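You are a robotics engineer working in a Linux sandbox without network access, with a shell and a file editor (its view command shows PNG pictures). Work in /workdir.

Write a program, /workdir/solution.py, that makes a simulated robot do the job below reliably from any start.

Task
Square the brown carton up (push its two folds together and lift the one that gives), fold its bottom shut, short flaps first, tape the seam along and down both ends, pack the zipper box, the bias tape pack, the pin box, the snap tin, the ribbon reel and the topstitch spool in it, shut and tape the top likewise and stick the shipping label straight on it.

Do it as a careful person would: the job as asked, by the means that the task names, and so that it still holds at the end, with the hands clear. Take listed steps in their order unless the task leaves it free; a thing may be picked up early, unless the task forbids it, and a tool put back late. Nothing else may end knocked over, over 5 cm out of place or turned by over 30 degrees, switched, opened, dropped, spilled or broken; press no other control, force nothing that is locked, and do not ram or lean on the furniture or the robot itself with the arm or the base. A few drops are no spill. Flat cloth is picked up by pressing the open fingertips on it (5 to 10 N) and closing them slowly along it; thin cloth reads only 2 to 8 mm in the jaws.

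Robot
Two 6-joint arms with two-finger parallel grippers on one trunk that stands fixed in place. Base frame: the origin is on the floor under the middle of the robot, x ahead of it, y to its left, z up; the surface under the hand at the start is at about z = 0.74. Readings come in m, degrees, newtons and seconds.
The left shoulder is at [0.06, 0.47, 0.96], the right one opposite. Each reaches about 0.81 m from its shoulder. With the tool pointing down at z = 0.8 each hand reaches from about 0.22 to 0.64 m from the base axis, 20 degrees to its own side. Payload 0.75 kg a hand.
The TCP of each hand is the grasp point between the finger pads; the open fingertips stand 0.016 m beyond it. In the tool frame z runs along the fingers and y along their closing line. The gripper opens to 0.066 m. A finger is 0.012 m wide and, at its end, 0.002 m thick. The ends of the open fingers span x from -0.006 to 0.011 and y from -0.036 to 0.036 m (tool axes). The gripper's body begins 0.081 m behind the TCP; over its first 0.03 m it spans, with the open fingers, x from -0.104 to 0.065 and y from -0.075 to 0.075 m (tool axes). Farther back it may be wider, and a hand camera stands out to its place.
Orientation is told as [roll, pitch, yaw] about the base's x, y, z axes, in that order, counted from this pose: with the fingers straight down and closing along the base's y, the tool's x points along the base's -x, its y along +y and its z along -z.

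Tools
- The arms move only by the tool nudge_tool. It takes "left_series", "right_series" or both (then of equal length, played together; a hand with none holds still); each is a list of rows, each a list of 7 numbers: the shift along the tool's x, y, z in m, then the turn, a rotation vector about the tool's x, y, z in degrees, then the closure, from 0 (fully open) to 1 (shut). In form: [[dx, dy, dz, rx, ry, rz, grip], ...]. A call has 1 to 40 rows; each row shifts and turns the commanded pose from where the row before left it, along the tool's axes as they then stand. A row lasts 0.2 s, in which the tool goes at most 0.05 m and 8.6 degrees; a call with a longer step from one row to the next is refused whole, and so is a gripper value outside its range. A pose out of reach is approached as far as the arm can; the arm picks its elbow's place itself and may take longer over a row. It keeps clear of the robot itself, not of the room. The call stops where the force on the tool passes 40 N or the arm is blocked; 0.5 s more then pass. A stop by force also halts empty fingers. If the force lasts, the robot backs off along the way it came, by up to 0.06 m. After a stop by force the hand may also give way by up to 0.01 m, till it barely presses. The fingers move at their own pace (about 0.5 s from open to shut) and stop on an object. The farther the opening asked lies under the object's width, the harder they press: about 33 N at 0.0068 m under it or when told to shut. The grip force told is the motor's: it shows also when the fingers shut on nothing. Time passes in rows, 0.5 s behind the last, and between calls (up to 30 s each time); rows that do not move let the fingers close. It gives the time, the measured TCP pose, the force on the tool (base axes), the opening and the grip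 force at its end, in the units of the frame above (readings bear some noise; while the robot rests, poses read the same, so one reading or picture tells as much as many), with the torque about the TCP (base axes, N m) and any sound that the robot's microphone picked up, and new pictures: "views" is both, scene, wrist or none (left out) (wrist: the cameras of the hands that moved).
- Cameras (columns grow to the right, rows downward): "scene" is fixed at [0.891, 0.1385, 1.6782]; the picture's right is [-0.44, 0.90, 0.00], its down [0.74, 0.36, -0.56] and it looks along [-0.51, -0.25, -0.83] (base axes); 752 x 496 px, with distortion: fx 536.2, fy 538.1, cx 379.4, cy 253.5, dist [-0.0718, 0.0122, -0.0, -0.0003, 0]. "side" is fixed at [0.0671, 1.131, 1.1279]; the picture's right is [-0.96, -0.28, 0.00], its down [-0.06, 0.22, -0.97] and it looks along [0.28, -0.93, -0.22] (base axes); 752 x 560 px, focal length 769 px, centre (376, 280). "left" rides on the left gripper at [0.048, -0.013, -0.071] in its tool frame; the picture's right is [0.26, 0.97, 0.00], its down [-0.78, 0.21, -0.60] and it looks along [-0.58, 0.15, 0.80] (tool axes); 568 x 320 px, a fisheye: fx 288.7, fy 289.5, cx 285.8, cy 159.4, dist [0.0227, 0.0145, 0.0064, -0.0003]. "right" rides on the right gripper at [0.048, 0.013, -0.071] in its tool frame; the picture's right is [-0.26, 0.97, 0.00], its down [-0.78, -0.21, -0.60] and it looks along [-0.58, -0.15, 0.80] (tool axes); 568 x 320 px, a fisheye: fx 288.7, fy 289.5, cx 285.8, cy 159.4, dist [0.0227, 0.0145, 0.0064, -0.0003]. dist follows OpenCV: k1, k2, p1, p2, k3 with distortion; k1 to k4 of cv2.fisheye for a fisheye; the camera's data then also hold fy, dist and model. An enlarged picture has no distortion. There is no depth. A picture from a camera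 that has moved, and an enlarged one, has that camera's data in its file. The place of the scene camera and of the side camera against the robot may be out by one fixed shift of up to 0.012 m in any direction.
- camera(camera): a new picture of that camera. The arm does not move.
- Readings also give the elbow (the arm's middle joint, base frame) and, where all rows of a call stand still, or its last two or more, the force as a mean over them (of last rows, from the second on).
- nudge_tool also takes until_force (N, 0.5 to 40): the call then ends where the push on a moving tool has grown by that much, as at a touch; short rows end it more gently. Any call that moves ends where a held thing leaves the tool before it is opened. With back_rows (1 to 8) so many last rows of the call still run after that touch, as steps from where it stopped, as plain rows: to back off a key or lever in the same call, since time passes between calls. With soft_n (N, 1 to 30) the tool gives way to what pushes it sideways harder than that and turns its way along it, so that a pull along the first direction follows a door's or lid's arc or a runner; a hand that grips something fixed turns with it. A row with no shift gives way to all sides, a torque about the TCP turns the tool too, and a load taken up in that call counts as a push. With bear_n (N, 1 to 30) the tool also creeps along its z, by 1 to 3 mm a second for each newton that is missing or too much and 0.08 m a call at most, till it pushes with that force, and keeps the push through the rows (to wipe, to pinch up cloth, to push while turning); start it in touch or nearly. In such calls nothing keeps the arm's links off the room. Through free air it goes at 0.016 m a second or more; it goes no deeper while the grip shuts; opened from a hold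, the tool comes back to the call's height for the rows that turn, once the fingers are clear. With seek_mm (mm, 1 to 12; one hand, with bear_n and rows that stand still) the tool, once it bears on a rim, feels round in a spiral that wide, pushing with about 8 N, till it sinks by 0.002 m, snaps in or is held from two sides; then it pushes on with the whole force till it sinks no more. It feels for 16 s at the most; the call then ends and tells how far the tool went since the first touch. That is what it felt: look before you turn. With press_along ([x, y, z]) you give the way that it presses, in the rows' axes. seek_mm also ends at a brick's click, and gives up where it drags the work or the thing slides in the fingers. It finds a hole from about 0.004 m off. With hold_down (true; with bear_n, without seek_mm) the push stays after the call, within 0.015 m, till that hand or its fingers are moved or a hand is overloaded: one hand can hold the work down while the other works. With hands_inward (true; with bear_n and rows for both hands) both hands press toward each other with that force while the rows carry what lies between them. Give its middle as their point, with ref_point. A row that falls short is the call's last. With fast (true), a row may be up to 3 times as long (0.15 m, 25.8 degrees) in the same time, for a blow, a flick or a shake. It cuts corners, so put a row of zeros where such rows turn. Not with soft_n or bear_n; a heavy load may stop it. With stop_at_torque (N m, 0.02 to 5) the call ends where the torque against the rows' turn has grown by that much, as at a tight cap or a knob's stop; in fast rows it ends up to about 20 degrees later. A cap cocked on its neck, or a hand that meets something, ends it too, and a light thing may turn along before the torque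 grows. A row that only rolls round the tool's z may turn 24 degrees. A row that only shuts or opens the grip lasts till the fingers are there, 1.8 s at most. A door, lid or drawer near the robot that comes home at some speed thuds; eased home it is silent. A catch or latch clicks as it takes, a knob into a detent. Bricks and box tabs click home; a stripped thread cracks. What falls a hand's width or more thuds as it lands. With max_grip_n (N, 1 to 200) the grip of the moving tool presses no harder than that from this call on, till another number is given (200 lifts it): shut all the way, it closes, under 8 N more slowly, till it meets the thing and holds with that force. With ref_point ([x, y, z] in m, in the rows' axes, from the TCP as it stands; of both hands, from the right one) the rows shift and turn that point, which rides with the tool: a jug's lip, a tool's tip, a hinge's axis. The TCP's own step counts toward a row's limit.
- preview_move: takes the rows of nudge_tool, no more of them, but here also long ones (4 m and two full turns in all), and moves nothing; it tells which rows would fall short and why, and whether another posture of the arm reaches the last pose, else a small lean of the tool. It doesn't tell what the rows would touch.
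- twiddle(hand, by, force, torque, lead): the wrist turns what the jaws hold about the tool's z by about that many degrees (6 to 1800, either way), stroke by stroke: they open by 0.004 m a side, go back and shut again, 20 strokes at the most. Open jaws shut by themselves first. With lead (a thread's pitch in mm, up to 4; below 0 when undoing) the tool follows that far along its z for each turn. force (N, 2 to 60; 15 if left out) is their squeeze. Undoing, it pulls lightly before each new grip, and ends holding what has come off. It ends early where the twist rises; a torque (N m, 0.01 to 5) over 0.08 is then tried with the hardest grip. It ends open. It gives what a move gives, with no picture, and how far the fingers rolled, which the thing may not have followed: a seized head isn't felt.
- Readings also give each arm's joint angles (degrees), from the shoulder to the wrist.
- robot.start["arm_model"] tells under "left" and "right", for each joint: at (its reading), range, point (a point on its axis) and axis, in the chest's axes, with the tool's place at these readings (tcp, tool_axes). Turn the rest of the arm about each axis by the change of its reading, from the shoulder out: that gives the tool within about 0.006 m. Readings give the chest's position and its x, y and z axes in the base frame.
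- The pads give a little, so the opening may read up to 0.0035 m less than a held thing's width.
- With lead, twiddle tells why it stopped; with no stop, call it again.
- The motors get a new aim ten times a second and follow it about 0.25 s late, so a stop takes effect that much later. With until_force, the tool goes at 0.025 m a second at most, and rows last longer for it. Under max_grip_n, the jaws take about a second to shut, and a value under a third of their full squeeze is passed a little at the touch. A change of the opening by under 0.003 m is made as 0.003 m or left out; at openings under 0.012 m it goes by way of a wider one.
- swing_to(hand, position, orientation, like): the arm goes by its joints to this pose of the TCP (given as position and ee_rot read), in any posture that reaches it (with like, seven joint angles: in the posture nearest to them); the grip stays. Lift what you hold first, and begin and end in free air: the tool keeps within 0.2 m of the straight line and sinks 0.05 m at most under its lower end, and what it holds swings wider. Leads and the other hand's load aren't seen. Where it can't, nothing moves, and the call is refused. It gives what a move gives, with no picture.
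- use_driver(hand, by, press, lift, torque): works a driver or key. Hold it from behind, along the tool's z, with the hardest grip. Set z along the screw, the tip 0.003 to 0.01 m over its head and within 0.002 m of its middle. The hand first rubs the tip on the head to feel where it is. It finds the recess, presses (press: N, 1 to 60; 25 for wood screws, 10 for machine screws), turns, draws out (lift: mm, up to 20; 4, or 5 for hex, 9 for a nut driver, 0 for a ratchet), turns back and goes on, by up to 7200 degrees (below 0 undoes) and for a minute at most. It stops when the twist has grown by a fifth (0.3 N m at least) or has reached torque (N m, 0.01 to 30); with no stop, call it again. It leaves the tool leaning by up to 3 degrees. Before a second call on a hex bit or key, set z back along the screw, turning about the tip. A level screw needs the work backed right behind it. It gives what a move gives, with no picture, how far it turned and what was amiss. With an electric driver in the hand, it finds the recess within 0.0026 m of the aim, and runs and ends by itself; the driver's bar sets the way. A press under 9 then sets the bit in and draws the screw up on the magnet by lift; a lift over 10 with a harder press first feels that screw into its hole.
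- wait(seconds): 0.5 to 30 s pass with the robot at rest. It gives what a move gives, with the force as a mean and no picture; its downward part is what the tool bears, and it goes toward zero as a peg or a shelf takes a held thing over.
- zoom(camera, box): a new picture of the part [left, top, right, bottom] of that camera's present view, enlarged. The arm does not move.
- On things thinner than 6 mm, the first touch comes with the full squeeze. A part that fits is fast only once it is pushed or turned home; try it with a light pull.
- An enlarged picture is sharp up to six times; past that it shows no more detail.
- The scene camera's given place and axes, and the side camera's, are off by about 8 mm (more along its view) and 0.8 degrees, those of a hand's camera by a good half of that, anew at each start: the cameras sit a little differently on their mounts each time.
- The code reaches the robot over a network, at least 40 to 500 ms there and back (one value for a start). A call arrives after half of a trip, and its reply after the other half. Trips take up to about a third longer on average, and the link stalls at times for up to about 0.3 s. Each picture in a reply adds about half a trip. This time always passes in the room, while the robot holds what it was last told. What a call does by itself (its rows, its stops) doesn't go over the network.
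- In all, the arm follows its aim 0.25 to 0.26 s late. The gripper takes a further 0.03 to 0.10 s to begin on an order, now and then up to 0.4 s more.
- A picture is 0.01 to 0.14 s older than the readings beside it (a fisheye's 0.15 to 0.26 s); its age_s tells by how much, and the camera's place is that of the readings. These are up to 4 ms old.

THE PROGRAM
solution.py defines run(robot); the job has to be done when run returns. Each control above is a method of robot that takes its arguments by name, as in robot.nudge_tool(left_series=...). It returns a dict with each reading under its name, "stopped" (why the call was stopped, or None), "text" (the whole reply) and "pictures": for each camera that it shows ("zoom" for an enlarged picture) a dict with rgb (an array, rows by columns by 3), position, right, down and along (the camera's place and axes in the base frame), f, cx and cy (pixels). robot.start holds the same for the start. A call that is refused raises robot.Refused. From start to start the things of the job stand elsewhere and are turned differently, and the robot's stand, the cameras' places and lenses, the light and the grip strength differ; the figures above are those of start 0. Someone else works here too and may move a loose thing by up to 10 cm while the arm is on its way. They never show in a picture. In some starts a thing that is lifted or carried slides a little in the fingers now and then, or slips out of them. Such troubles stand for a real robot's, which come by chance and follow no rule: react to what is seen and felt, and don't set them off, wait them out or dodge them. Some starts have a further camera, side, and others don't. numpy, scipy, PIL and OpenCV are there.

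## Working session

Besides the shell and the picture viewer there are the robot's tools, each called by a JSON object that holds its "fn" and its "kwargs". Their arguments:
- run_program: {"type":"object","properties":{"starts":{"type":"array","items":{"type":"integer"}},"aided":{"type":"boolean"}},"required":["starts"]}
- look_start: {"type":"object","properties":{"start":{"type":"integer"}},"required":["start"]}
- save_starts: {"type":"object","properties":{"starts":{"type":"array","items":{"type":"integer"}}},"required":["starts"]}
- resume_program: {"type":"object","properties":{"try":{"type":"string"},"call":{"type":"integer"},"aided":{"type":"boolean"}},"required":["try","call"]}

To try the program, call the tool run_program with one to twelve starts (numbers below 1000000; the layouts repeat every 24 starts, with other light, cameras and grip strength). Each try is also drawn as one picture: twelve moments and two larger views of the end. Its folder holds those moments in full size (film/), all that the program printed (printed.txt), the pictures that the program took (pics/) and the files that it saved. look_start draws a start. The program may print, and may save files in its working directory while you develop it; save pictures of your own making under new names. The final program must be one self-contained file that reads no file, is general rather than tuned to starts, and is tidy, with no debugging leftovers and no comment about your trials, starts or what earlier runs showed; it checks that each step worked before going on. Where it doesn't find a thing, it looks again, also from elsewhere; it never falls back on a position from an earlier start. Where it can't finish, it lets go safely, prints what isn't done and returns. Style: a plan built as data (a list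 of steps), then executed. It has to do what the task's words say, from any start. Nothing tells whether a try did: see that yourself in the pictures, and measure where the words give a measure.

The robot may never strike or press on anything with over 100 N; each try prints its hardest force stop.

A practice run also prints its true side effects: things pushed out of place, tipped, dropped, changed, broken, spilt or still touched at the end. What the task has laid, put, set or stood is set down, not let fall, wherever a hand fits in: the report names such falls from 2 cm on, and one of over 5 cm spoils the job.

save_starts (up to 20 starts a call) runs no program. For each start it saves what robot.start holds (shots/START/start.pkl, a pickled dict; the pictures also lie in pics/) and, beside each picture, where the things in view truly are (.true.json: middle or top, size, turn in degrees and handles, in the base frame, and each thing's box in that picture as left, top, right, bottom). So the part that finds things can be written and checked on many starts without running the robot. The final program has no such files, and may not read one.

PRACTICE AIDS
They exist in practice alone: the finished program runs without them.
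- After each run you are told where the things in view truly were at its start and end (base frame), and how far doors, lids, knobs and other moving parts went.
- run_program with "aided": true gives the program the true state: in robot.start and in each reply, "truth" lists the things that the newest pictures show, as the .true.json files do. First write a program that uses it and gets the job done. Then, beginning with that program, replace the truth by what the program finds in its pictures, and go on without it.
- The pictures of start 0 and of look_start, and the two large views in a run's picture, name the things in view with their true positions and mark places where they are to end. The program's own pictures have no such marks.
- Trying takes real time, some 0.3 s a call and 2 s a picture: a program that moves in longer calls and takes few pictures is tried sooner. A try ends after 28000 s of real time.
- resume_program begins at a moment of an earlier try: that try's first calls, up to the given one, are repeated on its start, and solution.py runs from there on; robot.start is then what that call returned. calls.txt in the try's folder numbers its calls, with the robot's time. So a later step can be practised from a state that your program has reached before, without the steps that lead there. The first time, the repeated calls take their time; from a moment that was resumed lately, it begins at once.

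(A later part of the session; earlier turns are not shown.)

View /tmp/m.png

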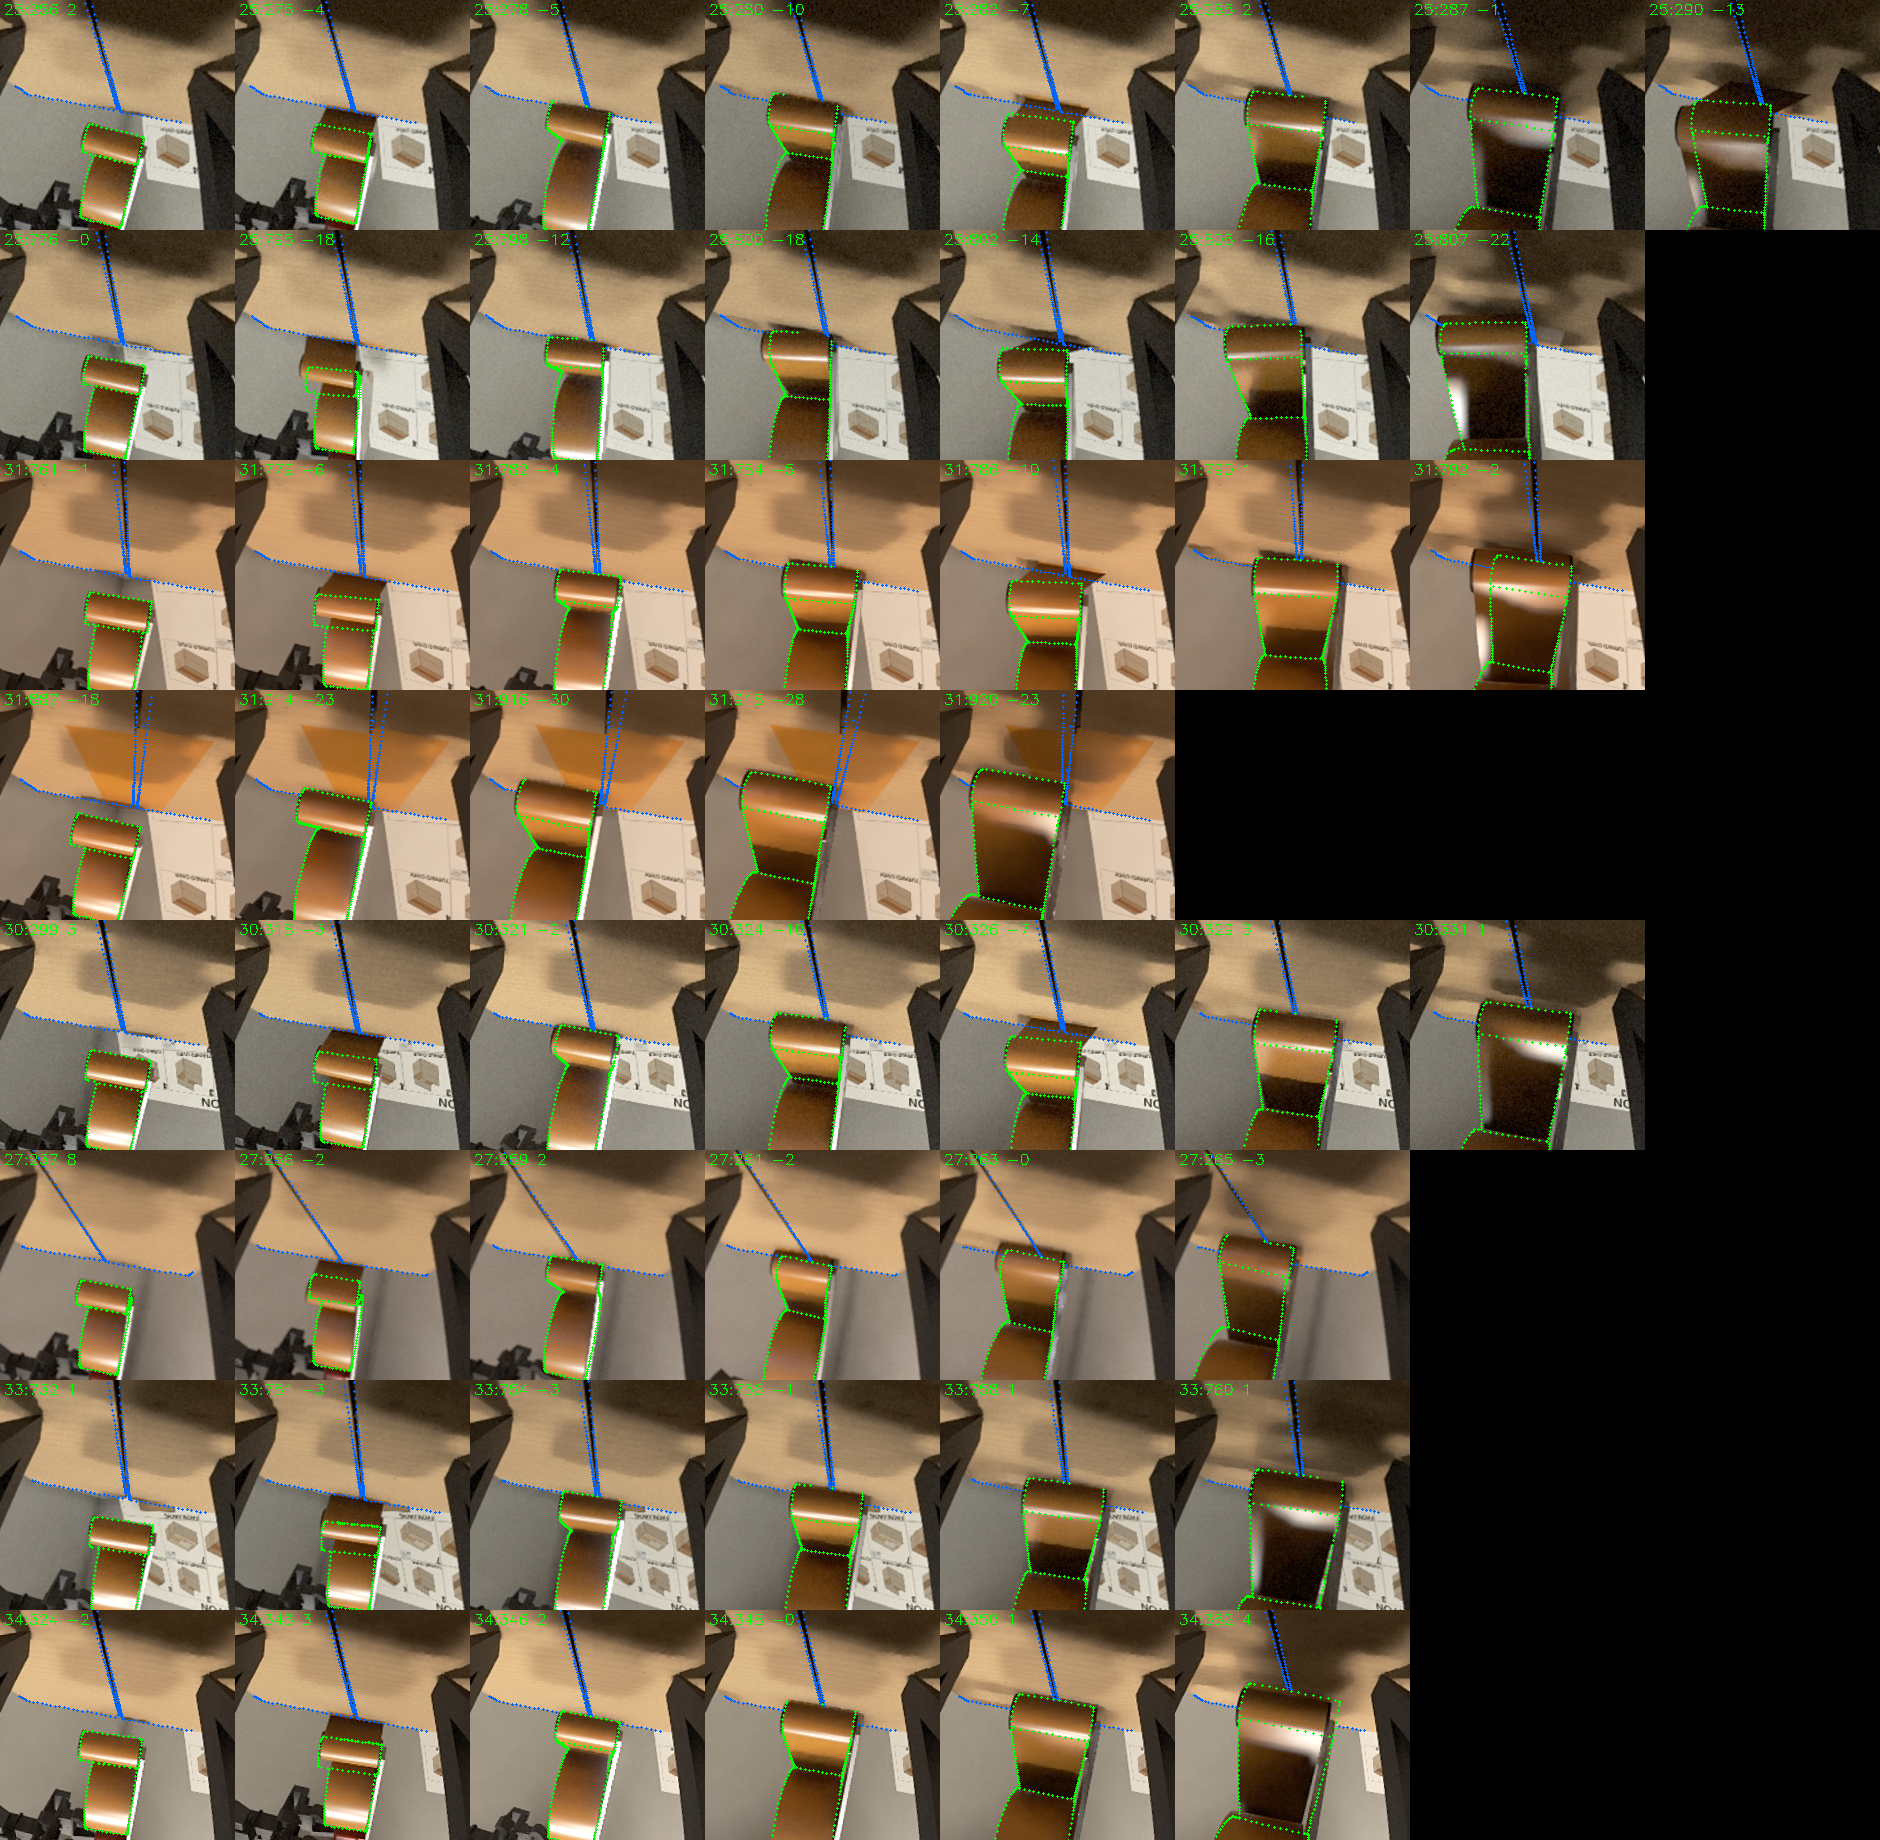

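```bash
cd /workdir/dev; wc -l *.py | tail -40; grep -n "def \|^class " job.py
```

```text
   250 eyes.py
    29 geom.py
   146 harness.py
  1091 job.py
   295 job_v1.py
   109 lib.py
    20 lint.py
     4 loader.py
    12 mont.py
    11 pk.py
    26 replay.py
    25 servo_fit.py
   363 sight.py
    35 t_cal.py
    16 t_chk.py
    34 t_dims.py
    14 t_finger.py
    25 t_finger2.py
    23 t_flap.py
    25 t_poses.py
    36 t_reg.py
    10 t_reg2.py
    26 t_rol.py
    20 t_roller.py
    36 t_run.py
    16 t_survey.py
    18 t_tilt.py
    43 viz.py
    17 vt.py
    19 x_crease.py
    45 x_flip.py
    56 x_gun.py
    55 x_gunback.py
    35 x_long.py
    58 x_pack.py
    23 x_short.py
    27 x_tape.py
    27 x_tipup.py
    33 x_yaw.py
  3696 total
34:def at(place, R, point, grip=None):
39:def closure(width):
43:def hand_points(opening):
63:class Job:
64:    def __init__(self, rig, eyes):
73:    def flap_point(self, across, side, angle, radius, along=0.0, off=0.0):
80:    def feeder_clearance(self, points):
85:    def view(self, **views):
99:    def overlooks(self):
106:    def survey(self):
121:    def find(self, name):
129:    def rise(self):
136:    def look_at_flat(self):
141:    def see_carton(self, sides=SIDES, loose=range(4)):
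148:    def look_at_carton(self, loose=range(4)):
153:    def look_at_tool(self, side, name, place, *view):
170:    def grasp_height(name):
174:    def best_grasp(self, side, name):
199:    def holds(self, side, width):
202:    def grasp_for(self, side, name, lean):
212:    def still_there(self, side, name, within):
218:    def try_pick(self, side, name, lean, offset):
220:        def gripping(lift=0.0):
250:    def pick(self, side, name, lean=None, offset=0.0):
258:    def put(self, side, way_in, R):
270:    def shift(self, side, name, spot):
283:    def in_the_way(self, name):
288:    def draw_near(self, side, top, grip, distance):
305:    def fetch(self, name):
315:    def bring(self, name, spot):
326:    def spare_spot(self):
328:        def merit(spot):
336:    def clear_table(self):
342:    def pack(self, name):
364:    def on_ledge(flat, y, z):
369:    def scooping(flat, angle, radius, z):
373:    def room_at(self, flat):
389:    def pressing(self, flat, x, grip, lift=0.0, facing=None):
398:    def drag(self, x, end, grip):
400:        def on_way(share, lift=0.0):
408:    def line_up(self):
428:    def touch(self, side, pose, point, firmness, level=TABLE):
441:    def push_folds(self):
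442:        def pushing(gap, z):
451:    def hold_ledge(self, height):
455:        def rest_height():
478:    def leave_ledge(self, flat):
483:    def lift_fold(self):
485:        def arc(*angles):
510:    def square_up(self):
525:    def pinch(self, *sides):
532:    def stand_up(self):
536:        def holding(place, tilt, grip, radius=0.055, lift=0.0, steeper=0, fold=5):
563:    def rolled(place, roll, point, R, grip, lift=0.0):
569:    def on_foot(self, place, roll, x, grip, lift=0.0):
573:    def pinch_foot(self):
575:        def backing(gap, lift=0.0):
586:    def brace_feet(self):
603:    def fold_short_flaps(self):
604:        def poses(angle, lift=0.0):
622:    def crease(self, end, narrowest):
624:        def jaws(inside, height, width):
636:    def crease_short_flaps(self):
649:    def on_seam(self, height):
653:    def on_far_flap(self, angle, lead=0.004, lift=0.0):
657:    def on_near_flap(self, angle, lead=0.004, lift=0.0):
661:    def fold_stiff_flaps(self):
663:        def hold(y, height, grip):
666:        def outside(angle, gap, lift=0.0):
695:    def fold_long_flaps(self):
719:    def lay_on_side(self):
730:    def set_upright(self):
732:        def holding(place, roll, back, grip, lift=0.0):
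749:    def astride(self, place, y, height, grip):
753:    def slide_carton(self, end):
766:    def centre_carton(self):
774:    def spread_long_flaps(self):
776:        def hooks(share, off, lift=0.0):
794:    def gun_path(self, gun):
796:        def nose_down(place, G):
807:    def look_at_gun(self):
810:    def grip_gun(self):
835:    def release_gun(self):
839:    def move_gun_aside(self):
849:    def take_gun(self):
860:    def return_gun(self):
872:    def roll(self, x, z, pitch, y=0.0):
880:    def by_wall(self, x, z):
884:    def feel_twist(self, before=np.inf):
892:    def steer(self, gain, height=None):
906:    def hop(self, x, z, pitch):
912:    def dab(self, end, x, z, gentle):
926:    def tape_wall(self, end, x, back, heights):
937:    def lay_tape(self):
969:    def check_tape(self):
989:    def stick_label(self):
1017:    def check_label(self):
1025:    def let_go(self):
1040:    def do(self, name, *arguments):
1043:    def carry_out(self, stage):
1080:def describe(step):
1084:def run(robot):
```

```bash
cd /workdir/dev; grep -n "def \|^class " eyes.py; cat build.py | head -40
```

```text
16:def beyond(points, middle, half_length, half_width):
21:class Eyes:
24:    def __init__(self, rig):
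34:    def find_mount(picture, p, R):
42:    def levers(arm, q, point):
47:    def take(self, *sides):
61:    def aim(self, picture):
70:    def fit(self, pictures, solids, posing, guess, spread):
74:    def learn(self, fit):
82:    def accept(self, fit, what):
90:    def search(self, pictures, colour, height, pattern, yaws):
92:        def grid(xs, ys, z):
106:    def fit_things(self, pictures, places):
107:        def posing(numbers):
114:    def try_place(self, pictures, name, guess):
123:    def guesses(self, pictures, name, level):
140:    def thing(self, pictures, name, expected=None):
151:    def layout(self, pictures):
161:    def is_bare(self, pictures, spot, radius):
174:    def fit_flat(self, pictures, flat, shear):
175:        def posing(numbers):
184:    def flat(self, pictures, expected, shears):
186:        def pattern(points):
195:    def carton(self, pictures, expected, middle, roll, flaps, lower, loose):
199:        def posing(numbers):
203:        def fit_at(place):
216:    def roller(self, pictures, carton, rim, point, G):
218:        def posing(numbers):
232:    def stuck_label(self, pictures, expected):
239:    def taped(self, pictures, points, across, outward):
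"""python3 dev/build.py [bundle]: writes solution.py"""
import re,sys,ast
D='/workdir/dev/'
rd=lambda n:open(D+n+'.py').read()
if sys.argv[1:]==['bundle']:
    names=['core','sight','eyes','job','lib','geom','dbg','harness']
    out='import sys,types\nSRC=%r\n'%{n:rd(n).replace("sys.path.insert(0,'/workdir/dev')","pass") for n in names}
    out+='''for n,s in SRC.items():
    m=sys.modules[n]=types.ModuleType(n); exec(compile(s,n+'.py','exec'),m.__dict__)
from harness import *
def run(robot): drive(robot,PLAN)
'''
    open('/workdir/solution.py','w').write(out); sys.exit()
HEAD='''"""Sets up a flat carton, tapes its bottom, packs six items, tapes its top and labels it.

The plan at the end of this file is a list of stages; `Job` carries them out, `Eyes` finds things with the hands'
cameras, and `Rig` moves the soft arms."""

import contextlib
import itertools
import re

import cv2
import numpy as np
from scipy.linalg import block_diag
from scipy.spatial.transform import Rotation

'''
parts=[]
for n in ('core','sight','eyes','job'):
    s=rd(n); s=s[s.index('# ------'):]
    s=re.sub(r'(?m)^ *self\.eyes\.(peek|note)\(.*\)\n','',s)
    s=re.sub(r'(?m)^ *self\.last = fit\n','',s)
    s=re.sub(r'(?m)^ *self\.sure = sureness\n','',s)
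    s=s.replace('self.sure','sureness').replace('self.short','short')
    parts.append(s.strip('\n'))
s=HEAD+'\n\n\n'.join(parts)+'\n'
ast.parse(s)
open(sys.argv[1] if sys.argv[1:] else '/workdir/solution.py','w').write(s)
print(len(s.split('\n')),'lines; longest',max(map(len,s.split('\n'))))
```

```bash
cd /workdir/dev; sed -n 1,168p job.py
```

```text
import contextlib
import itertools

from eyes import *

# ---------------------------------------------------------------- the things of the job

TIP, SHUT_BLADE, OPEN_BLADE = vec(0, 0, 0.016), vec(0, -0.002, 0.016), vec(0, -0.0355, 0.016)
HALF_LENGTH, HALF_WIDTH, FLAP = 0.122, 0.087, 0.083
FLAT_EDGE, LEFT_FOLD, RIGHT_FOLD = 0.1355, -0.12, 0.29
BOTTOM_UP, UPRIGHT = 0.185, 0.101

SIZES = {'zipper box': (0.095, 0.044, 0.028), 'bias tape pack': (0.08, 0.05, 0.022),
         'pin box': (0.072, 0.046, 0.024), 'snap tin': (0.054, 0.054, 0.03),
         'ribbon reel': (0.052, 0.052, 0.028), 'topstitch spool': (0.039, 0.039, 0.056)}
ITEM_GRIP, FULL_GRIP = 12, 200

# Where each item stands in the carton, clear of the short flaps' swing; the hand's lean there; how far off its middle
# it is held; and how far it is slid toward the robot at the end, pushing its neighbour along.
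SLOTS = {'pin box': (vec(0.033, -0.029, 0.007), 5, 0.023, 0), 'snap tin': (vec(0.028, 0.022, 0.007), 14, 0, 0.02),
         'ribbon reel': (vec(-0.025, 0.051, 0.007), 22, 0, 0), 'bias tape pack': (vec(-0.028, -0.026, 0.007), 5, 0.02, 0),
         'zipper box': (vec(-0.014, -0.029, 0.031), 6, 0.018, 0), 'topstitch spool': (vec(-0.013, 0.053, 0.035), 18, 0, 0)}

GUN_GRIP, GUN_ROLLER, GUN_NOSE = vec(-0.05, -0.017, -0.005), vec(0.141, -0.05, 0), vec(0.153, -0.05, -0.029)
GUN_HUB = vec(0.0365, 0.0095, 0.029)
GUN_PARTS = [((0.0365, 0.0095, -0.029), (0.106, 0.106, 0.058)), ((-0.085, -0.017, -0.029), (0.14, 0.024, 0.047))]
GUN_TO_TOOL = np.diag([1.0, -1.0, -1.0])
GUN_UPRIGHT = rot(Z * -90) @ rot(Y * 90)
GUN_BEARING, GUN_REACH, GUN_ASIDE, HANDLE_WIDTH = -8.0, 0.47, -0.63, 0.022

FEEDER_MIDDLE, FEEDER_SIZE = vec(0.014, 0, -0.075), (0.144, 0.12, 0.076)


def at(place, R, point, grip=None):
    """The waypoint that brings a point of the tool to a place."""
    return place - R @ point, R, grip


def closure(width):
    return float(np.clip(1 - width / OPENING, 0, 1))


def hand_points(opening):
    """Points of the fingers and the gripper's body that come nearest to things beside the work."""
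    fingers = [(x, side * (opening / 2 + 0.003 + min(0.035, 0.47 * back)), 0.016 - back)
               for back in (0, 0.015, 0.03, 0.05, 0.075) for side in (1, -1)
               for x in (max(-0.03, -0.006 - 0.4 * back), min(0.03, 0.011 + 0.4 * back))]
    cube = [(0.066, y, z) for y in (-0.026, 0, 0.026) for z in (-0.062, -0.09)]
    rail = [(x, y, -0.081) for x in (-0.03, 0.03) for y in (-0.075, -0.04, 0, 0.04, 0.075)]
    return np.array(fingers + cube + rail + [(-0.11, y, -0.098) for y in (-0.024, 0.024)])


BENCH = Frame((0.435, -0.15, TABLE), -47.0)
HAND_OVER = Frame((0.335, 0.069, TABLE), 43.0)
LEFT_ASIDE, RIGHT_ASIDE = (vec(0.34, 0.28, 0.98), attitude(-30, 0)), (vec(0.33, -0.33, 1.02), attitude(25, 10))
OVERLOOKS = (((0.4, 0.15), (0.42, -0.2), 10), ((0.57, 0.17), (0.57, -0.15), 10), ((0.42, 0.5), (0.47, -0.55), 10),
             ((0.52, 0.33), (0.5, -0.42), -15), ((0.36, 0.02), (0.36, -0.35), 40), ((0.6, 0.0), (0.36, -0.62), 20))
SPARE_SPOTS = [vec(x, y, TABLE) for x in (0.36, 0.39, 0.42, 0.45) for y in np.arange(0.24, 0.73, 0.02)]
NEAR, FAR, LONG, SHORT = 0, 2, (0, 2), (1, 3)
TRIES = 4


class Job:
    def __init__(self, rig, eyes):
        self.rig, self.eyes = rig, eyes
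        self.left, self.right = rig.left, rig.right
        self.attempt, self.items, self.spare_spots = 0, {}, []
        self.flat, self.shear = None, 2.0
        self.label = self.gun = self.gun_home = None
        self.carton, self.rim, self.flaps = BENCH, None, np.zeros(4)
        self.roller, self.track, self.aside, self.droop = GUN_TO_TOOL.T @ (GUN_ROLLER - GUN_GRIP), 0.0, 0.0, 0.0

    def flap_point(self, across, side, angle, radius, along=0.0, off=0.0):
        """A point on a flap that is folded inward by an angle, `off` beyond its middle plane."""
        half, rim = (HALF_WIDTH, self.rim) if across else (HALF_LENGTH, self.rim - 0.004)
        out = side * (half - radius * sind(angle) - off * cosd(angle))
        height = rim + 0.002 + radius * cosd(angle) - off * sind(angle)
        return self.carton(along, out, height) if across else self.carton(out, along, height)

    def feeder_clearance(self, points):
        return Frame(self.label(*FEEDER_MIDDLE), self.label.yaw).clearance(FEEDER_SIZE, points)

    # ------------------------------------------------------------ looking

    def view(self, **views):
        """Points the hands' cameras, each given as (target, heading, elevation, distance), past the open fingers."""
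        poses = {}
        for side, (target, heading, elevation, distance) in views.items():
            arm = self.rig.arms[side]
            for share, step in itertools.product((0, 0.2, 0.4), range(8)):
                facing, down = heading + share * wrap(arm.bearing(target) - heading), elevation - 3 * step
                ray = rot(Z * facing) @ vec(cosd(down), 0, -sind(down))
                poses[side] = at(target - ray * (distance + 0.015 * step), attitude(facing, 68 - down),
                                 vec(0.048, 0, -0.071), 0)
                if arm.reaches(*poses[side][:2]):
                    break
        self.rig.swing(**poses)

    def overlooks(self):
        """Looks over both tables, from one place after another."""
        self.rise()
        for left, right, heading in OVERLOOKS:
            self.view(left=(vec(*left, TABLE), -heading, 66, 0.42), right=(vec(*right, TABLE), heading, 66, 0.42))
            yield self.eyes.take(*SIDES)

    def survey(self):
        pictures, places = [], {}
        for count, pair in enumerate(self.overlooks(), 1):
            pictures += pair
            if count == 3:
                self.flat, self.shear = self.eyes.flat(pictures, None, (2,))
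            if count >= 3 and len(places := self.eyes.layout(pictures)) == len(SHAPES):
                break
        else:
            raise Setback('not found: ' + ', '.join(name for name in SHAPES if name not in places))
        self.gun, self.label, self.items = places.pop('tape gun'), places.pop('label'), places
        self.gun_home = self.gun
        self.spare_spots = [spot for spot in SPARE_SPOTS if self.eyes.is_bare(pictures, spot, 0.05)]
        self.look_at_flat()

    def find(self, name):
        """Looks for an item that is not where it was; tells whether it is on a table."""
        for pictures in self.overlooks():
            if place := self.eyes.thing(pictures, name):
                self.items[name] = place
                return not (self.rim and beyond(self.carton.local(place.origin), 0, HALF_LENGTH, HALF_WIDTH) < 0)
        return False

    def rise(self):
        """Lifts hands that are low straight up, as far as they reach."""
        for side, arm in self.rig.arms.items():
            heights = [z for z in np.arange(1.0, arm.p[2], -0.02) if arm.reaches(vec(*arm.p[:2], z), arm.R)]
            if heights:
                self.rig.move(**{side: (vec(*arm.p[:2], heights[0]),)}, speed=0.15)

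    def look_at_flat(self):
        middle = self.flat(0.085, 0, 0.02)
        self.view(left=(self.flat(0, 0, 0.02), -50, 48, 0.4), right=(middle, 25, 62, 0.4))
        self.flat, self.shear = self.eyes.flat(self.eyes.take(*SIDES), self.flat, (2, 18, 35, 55, 77))

    def see_carton(self, sides=SIDES, loose=range(4)):
        """Updates the standing carton from where the hands are; `loose` names the flaps that may have moved."""
        pictures = self.eyes.take(*sides)
        self.carton, self.shear, self.flaps = self.eyes.carton(pictures, self.carton, Z * (self.rim - 0.0495), 0, self.flaps,
                                                               90 * (self.rim == UPRIGHT), loose)
        return pictures

    def look_at_carton(self, loose=range(4)):
        middle = self.carton(0, 0, self.rim / 2 + 0.03)
        self.view(left=(middle, -78, 44, 0.41), right=(middle, 45, 58, 0.39))
        return self.see_carton(SIDES, loose)

    def look_at_tool(self, side, name, place, *view):
        """The gun's or the label's place, from close by; if it has moved, it is looked for around its old place."""
        for x, y in ((0, 0), (0.08, 0.08), (-0.05, 0.12), (0.06, -0.1), (-0.1, 0)):
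            target = Frame(place.origin + vec(x, y, 0), 0)
            for _ in range(3):
                self.view(**{side: (target.origin, *view)})
                found = self.eyes.thing(self.eyes.take(side), name, place)
                if not found or (name == 'label' and found.gap(self.carton) < 0.12):
                    break
                if found.gap(target) < 0.04:
                    return found
                place = target = found
        raise Setback(f'the {name} is nowhere to be seen')

    # ------------------------------------------------------------ items
```

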